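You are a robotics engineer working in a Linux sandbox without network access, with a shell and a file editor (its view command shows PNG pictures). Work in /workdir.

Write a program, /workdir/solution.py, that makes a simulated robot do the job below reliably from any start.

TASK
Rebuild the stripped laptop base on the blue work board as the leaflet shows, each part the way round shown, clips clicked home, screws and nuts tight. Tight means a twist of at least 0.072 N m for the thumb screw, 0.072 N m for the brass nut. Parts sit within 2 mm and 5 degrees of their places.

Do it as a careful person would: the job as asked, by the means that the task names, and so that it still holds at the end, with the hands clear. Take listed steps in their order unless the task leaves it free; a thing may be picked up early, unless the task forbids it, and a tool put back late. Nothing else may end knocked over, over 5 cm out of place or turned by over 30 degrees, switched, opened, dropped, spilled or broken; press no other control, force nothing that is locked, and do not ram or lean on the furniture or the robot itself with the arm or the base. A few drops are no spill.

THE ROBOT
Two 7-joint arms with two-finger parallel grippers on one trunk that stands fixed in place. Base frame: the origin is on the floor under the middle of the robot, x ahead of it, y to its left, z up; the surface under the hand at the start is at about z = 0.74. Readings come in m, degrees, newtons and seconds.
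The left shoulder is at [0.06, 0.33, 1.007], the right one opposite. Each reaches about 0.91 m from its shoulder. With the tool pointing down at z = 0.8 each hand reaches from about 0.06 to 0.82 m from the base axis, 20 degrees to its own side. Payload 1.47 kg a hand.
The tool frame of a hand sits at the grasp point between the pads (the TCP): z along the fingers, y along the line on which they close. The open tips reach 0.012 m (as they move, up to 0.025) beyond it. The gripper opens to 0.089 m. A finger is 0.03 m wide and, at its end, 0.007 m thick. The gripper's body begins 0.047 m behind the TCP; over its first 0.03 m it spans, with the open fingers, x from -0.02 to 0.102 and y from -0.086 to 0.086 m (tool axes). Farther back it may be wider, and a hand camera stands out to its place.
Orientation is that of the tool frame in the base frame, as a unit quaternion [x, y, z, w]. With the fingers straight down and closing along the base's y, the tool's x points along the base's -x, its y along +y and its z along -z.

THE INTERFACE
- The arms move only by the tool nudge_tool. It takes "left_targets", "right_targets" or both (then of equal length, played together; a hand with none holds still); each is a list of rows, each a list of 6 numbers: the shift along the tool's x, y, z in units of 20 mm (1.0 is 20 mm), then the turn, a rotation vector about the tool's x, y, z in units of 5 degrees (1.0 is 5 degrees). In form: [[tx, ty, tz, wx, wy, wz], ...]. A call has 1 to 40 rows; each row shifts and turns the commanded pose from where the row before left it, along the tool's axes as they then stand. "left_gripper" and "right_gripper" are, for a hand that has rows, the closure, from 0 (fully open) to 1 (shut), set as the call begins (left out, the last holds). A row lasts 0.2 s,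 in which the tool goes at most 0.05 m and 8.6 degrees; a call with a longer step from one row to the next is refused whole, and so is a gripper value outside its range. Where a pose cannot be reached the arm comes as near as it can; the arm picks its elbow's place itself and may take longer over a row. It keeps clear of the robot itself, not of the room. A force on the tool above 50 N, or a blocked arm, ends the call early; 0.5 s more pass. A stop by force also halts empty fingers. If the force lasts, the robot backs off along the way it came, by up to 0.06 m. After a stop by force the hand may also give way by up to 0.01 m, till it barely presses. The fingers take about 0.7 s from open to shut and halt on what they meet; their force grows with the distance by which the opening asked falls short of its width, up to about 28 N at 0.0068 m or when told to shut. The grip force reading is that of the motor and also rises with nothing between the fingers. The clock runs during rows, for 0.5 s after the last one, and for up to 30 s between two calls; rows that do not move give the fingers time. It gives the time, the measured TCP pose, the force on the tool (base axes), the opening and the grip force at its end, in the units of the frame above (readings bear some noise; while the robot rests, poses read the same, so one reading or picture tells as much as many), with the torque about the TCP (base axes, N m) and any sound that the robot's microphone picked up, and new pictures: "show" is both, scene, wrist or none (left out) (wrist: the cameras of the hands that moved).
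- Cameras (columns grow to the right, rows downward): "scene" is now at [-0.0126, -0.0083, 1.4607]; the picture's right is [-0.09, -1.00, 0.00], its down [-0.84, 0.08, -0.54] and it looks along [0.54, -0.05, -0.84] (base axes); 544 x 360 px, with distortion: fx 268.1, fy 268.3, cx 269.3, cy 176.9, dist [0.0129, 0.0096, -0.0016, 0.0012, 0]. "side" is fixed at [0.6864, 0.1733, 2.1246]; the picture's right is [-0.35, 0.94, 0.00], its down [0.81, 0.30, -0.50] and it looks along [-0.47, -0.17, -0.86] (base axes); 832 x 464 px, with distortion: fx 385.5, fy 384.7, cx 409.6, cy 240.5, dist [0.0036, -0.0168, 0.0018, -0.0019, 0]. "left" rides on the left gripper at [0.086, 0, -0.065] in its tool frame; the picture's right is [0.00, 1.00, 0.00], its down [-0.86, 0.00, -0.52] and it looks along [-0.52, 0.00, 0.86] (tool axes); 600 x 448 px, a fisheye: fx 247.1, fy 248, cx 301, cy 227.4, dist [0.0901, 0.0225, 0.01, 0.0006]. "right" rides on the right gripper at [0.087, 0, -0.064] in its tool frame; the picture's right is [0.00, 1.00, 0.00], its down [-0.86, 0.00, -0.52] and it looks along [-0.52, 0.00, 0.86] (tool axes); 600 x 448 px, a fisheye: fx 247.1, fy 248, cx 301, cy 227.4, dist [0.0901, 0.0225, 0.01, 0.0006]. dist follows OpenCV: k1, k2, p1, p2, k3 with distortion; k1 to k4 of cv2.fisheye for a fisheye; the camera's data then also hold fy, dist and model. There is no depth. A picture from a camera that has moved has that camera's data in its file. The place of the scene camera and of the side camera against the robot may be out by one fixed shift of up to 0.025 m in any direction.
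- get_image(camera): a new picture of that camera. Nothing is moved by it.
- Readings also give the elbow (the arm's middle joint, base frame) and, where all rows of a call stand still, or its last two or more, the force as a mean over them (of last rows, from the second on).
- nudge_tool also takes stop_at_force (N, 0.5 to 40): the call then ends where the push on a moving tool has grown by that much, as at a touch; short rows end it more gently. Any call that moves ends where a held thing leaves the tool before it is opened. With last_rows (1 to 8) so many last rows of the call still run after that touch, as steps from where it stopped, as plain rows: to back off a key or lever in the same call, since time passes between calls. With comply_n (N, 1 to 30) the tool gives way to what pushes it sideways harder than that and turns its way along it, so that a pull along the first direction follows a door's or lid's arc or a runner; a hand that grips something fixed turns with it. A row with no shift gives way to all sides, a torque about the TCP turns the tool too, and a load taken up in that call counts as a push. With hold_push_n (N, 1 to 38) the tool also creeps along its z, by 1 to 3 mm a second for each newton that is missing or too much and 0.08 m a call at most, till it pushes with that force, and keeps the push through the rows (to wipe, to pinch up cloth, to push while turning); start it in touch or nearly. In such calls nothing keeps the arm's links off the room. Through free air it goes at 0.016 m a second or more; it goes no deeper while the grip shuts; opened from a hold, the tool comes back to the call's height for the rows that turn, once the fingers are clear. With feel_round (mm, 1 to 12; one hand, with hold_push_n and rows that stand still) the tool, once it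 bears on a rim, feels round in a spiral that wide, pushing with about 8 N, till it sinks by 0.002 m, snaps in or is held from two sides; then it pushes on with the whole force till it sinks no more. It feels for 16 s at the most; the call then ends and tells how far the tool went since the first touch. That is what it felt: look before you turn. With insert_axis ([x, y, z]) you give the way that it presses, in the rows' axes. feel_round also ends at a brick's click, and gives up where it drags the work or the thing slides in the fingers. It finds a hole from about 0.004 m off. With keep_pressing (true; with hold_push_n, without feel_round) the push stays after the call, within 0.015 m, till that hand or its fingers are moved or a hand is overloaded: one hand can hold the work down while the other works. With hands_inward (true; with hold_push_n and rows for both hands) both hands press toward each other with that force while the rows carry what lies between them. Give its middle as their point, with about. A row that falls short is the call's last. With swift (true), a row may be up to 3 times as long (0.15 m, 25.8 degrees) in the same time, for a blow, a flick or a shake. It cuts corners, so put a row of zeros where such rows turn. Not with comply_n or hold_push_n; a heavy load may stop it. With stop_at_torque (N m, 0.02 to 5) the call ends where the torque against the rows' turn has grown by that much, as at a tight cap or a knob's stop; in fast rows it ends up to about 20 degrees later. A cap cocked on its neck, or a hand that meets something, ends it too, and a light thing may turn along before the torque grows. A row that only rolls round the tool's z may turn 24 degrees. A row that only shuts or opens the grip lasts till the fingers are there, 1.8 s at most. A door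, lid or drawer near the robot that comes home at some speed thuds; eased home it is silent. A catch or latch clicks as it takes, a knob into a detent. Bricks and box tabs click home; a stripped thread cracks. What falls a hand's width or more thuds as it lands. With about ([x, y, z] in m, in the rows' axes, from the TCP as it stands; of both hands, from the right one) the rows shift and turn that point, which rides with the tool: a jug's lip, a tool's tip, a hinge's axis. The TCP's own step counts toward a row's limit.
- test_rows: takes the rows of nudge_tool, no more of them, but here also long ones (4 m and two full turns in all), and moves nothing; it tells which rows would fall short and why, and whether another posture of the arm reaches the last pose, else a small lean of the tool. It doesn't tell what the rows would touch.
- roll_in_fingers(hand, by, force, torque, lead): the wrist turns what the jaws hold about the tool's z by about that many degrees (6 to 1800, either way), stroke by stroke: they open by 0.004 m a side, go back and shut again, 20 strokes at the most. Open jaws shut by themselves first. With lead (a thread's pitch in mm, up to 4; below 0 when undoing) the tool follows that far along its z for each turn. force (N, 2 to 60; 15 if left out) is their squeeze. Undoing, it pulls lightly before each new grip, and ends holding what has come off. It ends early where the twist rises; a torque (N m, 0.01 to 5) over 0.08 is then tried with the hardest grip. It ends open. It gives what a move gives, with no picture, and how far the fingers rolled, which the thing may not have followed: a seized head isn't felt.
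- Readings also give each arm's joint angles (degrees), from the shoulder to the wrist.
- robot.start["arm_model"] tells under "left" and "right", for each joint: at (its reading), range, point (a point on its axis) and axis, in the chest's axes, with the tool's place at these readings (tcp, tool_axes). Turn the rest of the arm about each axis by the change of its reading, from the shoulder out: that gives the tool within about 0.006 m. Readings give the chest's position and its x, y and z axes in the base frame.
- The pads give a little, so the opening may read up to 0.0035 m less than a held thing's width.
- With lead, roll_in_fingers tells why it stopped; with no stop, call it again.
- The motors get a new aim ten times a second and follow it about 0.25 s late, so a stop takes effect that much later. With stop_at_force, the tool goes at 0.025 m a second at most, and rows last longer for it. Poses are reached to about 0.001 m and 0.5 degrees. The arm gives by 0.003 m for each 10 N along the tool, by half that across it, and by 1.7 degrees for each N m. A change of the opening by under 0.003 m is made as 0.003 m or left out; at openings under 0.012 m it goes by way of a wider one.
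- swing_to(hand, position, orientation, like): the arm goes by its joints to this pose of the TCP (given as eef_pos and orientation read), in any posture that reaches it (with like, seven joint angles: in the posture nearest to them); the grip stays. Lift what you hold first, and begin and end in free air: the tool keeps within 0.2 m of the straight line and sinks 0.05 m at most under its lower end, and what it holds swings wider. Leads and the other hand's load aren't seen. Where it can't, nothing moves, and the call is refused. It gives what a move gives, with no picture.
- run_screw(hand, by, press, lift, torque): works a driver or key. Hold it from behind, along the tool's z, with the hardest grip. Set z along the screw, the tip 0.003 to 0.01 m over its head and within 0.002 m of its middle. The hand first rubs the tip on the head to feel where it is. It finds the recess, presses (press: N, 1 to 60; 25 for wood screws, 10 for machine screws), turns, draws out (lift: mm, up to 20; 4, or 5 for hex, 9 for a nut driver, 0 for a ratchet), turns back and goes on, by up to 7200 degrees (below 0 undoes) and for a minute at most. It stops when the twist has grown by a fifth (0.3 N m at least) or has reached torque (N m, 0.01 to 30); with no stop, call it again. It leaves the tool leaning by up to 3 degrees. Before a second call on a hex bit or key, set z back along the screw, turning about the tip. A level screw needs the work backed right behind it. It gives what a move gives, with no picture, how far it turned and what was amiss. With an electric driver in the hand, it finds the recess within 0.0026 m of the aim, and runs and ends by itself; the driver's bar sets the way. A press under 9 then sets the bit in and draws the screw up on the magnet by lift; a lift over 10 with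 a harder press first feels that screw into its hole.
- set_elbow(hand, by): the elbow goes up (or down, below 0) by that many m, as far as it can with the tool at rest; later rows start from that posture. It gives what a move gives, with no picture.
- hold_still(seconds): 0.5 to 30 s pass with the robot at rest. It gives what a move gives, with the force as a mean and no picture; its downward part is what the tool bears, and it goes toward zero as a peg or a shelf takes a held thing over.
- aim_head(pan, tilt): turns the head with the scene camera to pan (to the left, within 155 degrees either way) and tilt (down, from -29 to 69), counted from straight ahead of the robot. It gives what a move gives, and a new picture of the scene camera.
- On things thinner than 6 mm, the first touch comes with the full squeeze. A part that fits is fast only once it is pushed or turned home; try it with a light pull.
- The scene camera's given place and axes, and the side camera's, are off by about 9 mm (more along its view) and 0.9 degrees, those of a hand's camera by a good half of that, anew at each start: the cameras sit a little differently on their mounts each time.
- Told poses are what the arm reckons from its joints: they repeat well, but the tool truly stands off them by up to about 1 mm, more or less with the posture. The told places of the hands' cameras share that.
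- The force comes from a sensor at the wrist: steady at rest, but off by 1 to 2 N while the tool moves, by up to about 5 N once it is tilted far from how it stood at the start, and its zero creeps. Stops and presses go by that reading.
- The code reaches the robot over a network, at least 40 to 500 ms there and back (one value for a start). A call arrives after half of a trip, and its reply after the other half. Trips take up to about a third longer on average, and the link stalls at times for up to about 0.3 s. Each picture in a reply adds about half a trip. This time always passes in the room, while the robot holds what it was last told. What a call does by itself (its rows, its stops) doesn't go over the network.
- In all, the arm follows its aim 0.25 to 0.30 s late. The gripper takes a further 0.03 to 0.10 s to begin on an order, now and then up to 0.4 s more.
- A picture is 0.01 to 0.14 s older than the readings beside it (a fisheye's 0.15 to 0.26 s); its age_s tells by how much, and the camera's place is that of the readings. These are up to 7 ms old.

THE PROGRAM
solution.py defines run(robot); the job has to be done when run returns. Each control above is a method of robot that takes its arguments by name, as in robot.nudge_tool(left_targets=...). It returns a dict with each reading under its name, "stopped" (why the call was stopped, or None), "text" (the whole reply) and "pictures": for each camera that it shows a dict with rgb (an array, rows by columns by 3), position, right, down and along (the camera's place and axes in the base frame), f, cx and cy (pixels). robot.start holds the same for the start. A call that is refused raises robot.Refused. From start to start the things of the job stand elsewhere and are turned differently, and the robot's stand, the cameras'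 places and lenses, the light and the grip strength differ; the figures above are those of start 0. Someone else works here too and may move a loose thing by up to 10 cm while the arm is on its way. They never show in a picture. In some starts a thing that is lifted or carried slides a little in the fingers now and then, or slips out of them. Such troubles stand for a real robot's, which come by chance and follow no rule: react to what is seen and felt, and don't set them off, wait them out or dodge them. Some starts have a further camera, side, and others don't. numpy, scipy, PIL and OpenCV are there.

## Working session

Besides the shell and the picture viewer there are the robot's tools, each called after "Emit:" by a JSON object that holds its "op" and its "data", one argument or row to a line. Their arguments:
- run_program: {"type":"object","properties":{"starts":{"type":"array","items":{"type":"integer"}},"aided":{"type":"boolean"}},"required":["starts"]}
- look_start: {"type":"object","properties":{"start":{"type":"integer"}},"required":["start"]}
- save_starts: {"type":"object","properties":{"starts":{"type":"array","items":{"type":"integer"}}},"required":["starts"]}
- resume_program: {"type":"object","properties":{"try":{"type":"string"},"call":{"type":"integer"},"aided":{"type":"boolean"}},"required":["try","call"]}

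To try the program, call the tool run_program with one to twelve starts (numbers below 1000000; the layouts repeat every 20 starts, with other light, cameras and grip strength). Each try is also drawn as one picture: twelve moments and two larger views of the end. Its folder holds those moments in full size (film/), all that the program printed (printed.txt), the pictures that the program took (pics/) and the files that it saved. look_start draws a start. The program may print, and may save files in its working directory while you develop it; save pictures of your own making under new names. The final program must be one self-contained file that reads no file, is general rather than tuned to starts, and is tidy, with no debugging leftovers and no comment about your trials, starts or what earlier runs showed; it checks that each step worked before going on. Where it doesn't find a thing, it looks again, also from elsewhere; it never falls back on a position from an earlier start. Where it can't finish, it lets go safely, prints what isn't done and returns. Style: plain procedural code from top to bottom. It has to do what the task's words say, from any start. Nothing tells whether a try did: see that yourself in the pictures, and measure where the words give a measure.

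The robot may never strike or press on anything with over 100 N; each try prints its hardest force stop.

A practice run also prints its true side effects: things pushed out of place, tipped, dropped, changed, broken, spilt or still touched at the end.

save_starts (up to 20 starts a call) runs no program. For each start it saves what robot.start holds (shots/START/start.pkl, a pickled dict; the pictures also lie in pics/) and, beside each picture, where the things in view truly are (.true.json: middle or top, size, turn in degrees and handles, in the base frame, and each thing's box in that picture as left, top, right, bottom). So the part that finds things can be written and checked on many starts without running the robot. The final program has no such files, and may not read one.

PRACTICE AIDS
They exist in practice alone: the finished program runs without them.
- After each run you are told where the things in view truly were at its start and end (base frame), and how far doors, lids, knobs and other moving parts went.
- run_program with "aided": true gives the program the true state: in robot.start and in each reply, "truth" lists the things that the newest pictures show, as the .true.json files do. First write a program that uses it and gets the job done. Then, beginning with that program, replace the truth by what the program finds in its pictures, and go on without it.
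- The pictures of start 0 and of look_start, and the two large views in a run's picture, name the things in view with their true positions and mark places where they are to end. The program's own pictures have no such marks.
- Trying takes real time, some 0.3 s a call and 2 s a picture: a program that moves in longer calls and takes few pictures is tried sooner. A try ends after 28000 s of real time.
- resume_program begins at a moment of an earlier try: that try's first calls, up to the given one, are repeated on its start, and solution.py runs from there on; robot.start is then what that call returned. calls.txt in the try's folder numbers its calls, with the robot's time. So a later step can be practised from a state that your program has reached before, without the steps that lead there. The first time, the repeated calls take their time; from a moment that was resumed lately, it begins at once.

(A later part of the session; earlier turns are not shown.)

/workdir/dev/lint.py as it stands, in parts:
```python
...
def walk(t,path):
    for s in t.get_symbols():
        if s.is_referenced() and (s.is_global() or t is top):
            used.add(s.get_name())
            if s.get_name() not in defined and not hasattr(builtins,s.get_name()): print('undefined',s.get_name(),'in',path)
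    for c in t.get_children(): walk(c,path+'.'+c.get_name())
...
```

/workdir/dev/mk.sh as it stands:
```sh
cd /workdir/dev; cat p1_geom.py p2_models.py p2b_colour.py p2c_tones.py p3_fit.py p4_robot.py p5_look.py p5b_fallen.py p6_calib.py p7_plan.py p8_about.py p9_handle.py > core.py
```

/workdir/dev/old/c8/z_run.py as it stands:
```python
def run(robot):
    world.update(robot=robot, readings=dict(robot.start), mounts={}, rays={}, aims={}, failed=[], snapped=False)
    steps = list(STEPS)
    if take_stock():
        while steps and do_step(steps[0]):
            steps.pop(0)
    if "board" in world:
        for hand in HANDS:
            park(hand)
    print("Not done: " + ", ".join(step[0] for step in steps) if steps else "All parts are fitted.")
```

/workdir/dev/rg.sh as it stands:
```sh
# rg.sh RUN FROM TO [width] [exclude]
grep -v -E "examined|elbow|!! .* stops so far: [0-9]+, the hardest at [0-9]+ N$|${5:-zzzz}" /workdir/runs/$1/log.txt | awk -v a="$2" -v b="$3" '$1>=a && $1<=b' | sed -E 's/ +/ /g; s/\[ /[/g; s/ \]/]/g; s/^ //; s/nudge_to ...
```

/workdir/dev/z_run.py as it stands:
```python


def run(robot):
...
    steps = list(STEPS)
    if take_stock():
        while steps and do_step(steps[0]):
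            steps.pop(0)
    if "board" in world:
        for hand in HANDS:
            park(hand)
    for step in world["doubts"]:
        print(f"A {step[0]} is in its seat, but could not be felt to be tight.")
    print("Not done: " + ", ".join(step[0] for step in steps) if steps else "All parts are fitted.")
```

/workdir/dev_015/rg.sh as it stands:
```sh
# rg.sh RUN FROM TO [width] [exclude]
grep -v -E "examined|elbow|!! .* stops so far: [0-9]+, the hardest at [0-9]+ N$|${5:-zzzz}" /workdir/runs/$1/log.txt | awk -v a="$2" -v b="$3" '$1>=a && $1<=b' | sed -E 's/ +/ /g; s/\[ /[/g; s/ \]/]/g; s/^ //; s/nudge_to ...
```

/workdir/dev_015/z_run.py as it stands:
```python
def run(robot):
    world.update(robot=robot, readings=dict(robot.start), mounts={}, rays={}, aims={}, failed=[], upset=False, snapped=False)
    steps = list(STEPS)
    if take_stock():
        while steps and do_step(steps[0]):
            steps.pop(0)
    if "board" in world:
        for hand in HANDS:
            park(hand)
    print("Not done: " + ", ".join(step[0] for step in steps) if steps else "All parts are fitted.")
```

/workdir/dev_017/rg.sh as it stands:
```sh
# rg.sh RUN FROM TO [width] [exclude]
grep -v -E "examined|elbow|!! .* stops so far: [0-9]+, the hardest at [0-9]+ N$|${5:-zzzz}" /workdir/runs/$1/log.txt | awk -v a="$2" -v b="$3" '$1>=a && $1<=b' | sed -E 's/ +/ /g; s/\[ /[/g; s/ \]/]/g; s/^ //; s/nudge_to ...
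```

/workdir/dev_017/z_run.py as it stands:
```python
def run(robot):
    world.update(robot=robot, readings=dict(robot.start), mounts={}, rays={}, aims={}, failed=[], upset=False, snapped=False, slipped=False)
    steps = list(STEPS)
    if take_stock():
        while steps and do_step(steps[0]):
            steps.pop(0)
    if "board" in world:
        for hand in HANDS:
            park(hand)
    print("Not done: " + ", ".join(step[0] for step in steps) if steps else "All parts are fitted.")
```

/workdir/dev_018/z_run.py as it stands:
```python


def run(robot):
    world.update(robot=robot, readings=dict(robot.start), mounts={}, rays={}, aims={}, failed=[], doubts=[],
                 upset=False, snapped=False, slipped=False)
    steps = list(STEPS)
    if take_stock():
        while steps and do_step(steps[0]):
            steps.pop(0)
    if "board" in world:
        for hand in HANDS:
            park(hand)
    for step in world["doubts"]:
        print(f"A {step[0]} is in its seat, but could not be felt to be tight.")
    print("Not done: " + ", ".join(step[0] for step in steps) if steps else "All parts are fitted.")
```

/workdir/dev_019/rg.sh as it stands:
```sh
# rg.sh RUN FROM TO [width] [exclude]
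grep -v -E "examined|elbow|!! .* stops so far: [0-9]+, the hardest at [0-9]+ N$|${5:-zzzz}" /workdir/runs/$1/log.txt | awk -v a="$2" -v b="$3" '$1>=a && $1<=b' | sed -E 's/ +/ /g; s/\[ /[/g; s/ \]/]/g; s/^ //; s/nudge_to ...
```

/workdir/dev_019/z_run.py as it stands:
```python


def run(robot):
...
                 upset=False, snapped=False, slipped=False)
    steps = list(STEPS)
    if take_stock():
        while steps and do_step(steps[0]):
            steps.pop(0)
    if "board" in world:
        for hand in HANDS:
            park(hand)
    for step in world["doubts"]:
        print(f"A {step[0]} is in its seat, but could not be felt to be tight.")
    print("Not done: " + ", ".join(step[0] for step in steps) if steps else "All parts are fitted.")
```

```bash
cd /workdir/dev; sh rg.sh 027_start252 0 300 150 "plan| down "
```

```text
11 p003 23.6 shut [[-1.21 -0.16 0.1] r[-0.2 -0.1 -0.2]] 11.50 [0.2 0.2 0.6] 19
12 p004 23.6 in hand [-0.67 -0.12 -0.73] [0.1 -0.69 0.01]
15 p004 33.1 offering [[0.05 -1. -0.4] r[0. 0. -0.]] [-25.4 19. 40.7 138.4 97.2 73. -155.5]
18 p005 37.3 offered [0.25 0.58 0.52] 0.83 [[-44.69 0.79 -29.34] r[-0. 0.6 -0.1]]
20 p006 39.2 offered [-0. 0.54 -0.2] 0.83 [[0.76 0.24 -23.34] r[0.1 0.2 0.2]]
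23 p006 44 shut [[-0.48 -0.15 0.14] r[0.3 -0. -0.2]] 11.50 [-1.2 -1.8 -0.6] 16.7
24 p007 44 in hand [0.15 -0.03 0.21] [-0.02 -0.39 -0.01]
24 p007 44 TAKEN True
30 p007 59 laid [0.5 -0.12 -0.91] [-0.1 0. 0.2]
50 p014 108.2 shut [[-0.11 0.32 0.19] r[0.1 0.1 -0.1]] 12.10 [0. -0.2 0.3] 16.8
51 p015 108.2 in hand [0.04 -0. -0.15] [-0.18 -0.59 -0.02]
54 p015 119.8 offering [[-0.25 0.7 -0.] r[-0.1 0. 0.1]] [-19.8 17.8 34.9 138.4 98.1 75. -155.5]
57 p016 124.5 offered [0.07 0.73 0.78] 0.76 [[-45.68 0.6 -29.09] r[-0.1 0.5 0.1]]
59 p017 126.4 offered [0.03 0.62 1.15] 0.72 [[-0.82 -0.3 -21.59] r[0.1 0.4 -0.1]]
62 p017 130.7 shut [[0.36 0.11 -0.2] r[-0.1 -0. 0.1]] 12.10 [-0.4 1. -1.1] 21
63 p018 130.7 in hand [-0.12 0.07 0.7] [-0.06 0.04 -0.]
63 p018 130.7 TAKEN True
69 p018 144.9 laid [0.61 0.3 -0.1] [0.2 0. 0.5]
81 p021 169.2 shut [[-0.16 -0.07 -0.09] r[-0.1 -0.1 0.1]] 12.10 [0. 0.4 0.] 18.4
82 p022 169.2 in hand [0.17 -0.26 -0.95] [-0.16 -1.5 -0.02]
85 p022 178.3 offering [[0.15 -0.7 -0.3] r[-0.1 0.2 -0.1]] [-29.9 20.7 45.4 138.3 96. 71.3 -155.8]
88 p023 183.1 offered [0.61 0.99 1.16] 0.84 [[-46.31 1.19 -29.86] r[0.1 0.5 -0.1]]
90 p024 185 offered [0.17 0.98 -0.43] 0.82 [[-0.01 -0.85 -23.67] r[0.2 0.1 0.1]]
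93 p024 190 shut [[0.02 -0.15 -0.14] r[0.1 -0.2 -0.1]] 12.10 [-0.3 -1.4 -0.7] 18.1
94 p025 190 in hand [0.05 -0.12 0.19] [0.01 -0.01 -0.]
94 p025 190 TAKEN True
100 p025 204.5 laid [0.17 0.43 -0.22] [-0.2 0.3 0.]
120 p032 254.2 shut [[-0.58 -0.15 0.62] r[0.1 -0.1 0.1]] 11.50 [0.2 0. 0.4] 16.7
121 p033 254.2 in hand [0.06 -0.03 -0.45] [-0.11 -0.11 0.]
123 p033 259.1 !! the held thing left the tool; 
123 p033 259.1 LOST nut [[472.63 -75.68 835.76] r[-112.7 140.1 -0.3]] 3.70
137 p039 285.7 found nut [[480.14 -112.75 747.94] r[11. -7.8 87.2]] 4.79
155 p046 334.1 shut [[-0.03 -0.58 0.25] r[-0. 0.2 0.]] 11.20 [-0.2 0.1 0.5] 17.1
156 p047 334.1 in hand [-0.05 -0.05 0.07] [0. -0.23 -0.]
159 p047 344 offering [[-0.35 0.27 -0.31] r[0.2 -0.1 -0.]] [32.4 37.2 13.2 99.1 42.9 26.7 95.5]
162 p048 350.7 offered [0.14 -1.15 0.9] 0.84 [[-44.54 2.04 -29.38] r[0.2 0.5 0.]]
164 p049 352.5 offered [-0.45 -1.22 0.63] 0.83 [[-0.95 0.18 -21.41] r[0.1 0.7 -0.1]]
167 p049 357.3 shut [[-0.15 -0.03 0.06] r[0. -0.2 0.]] 11.20 [0.2 -0.7 -0.4] 17.1
168 p050 357.3 in hand [-1.14 -0.03 0.83] [-0.01 0.32 0.]
168 p050 357.3 TAKEN True
174 p050 370.8 laid [-0.19 -0.37 0.24] [-0.3 0.5 2.3]
177 p050 378.3 END
```

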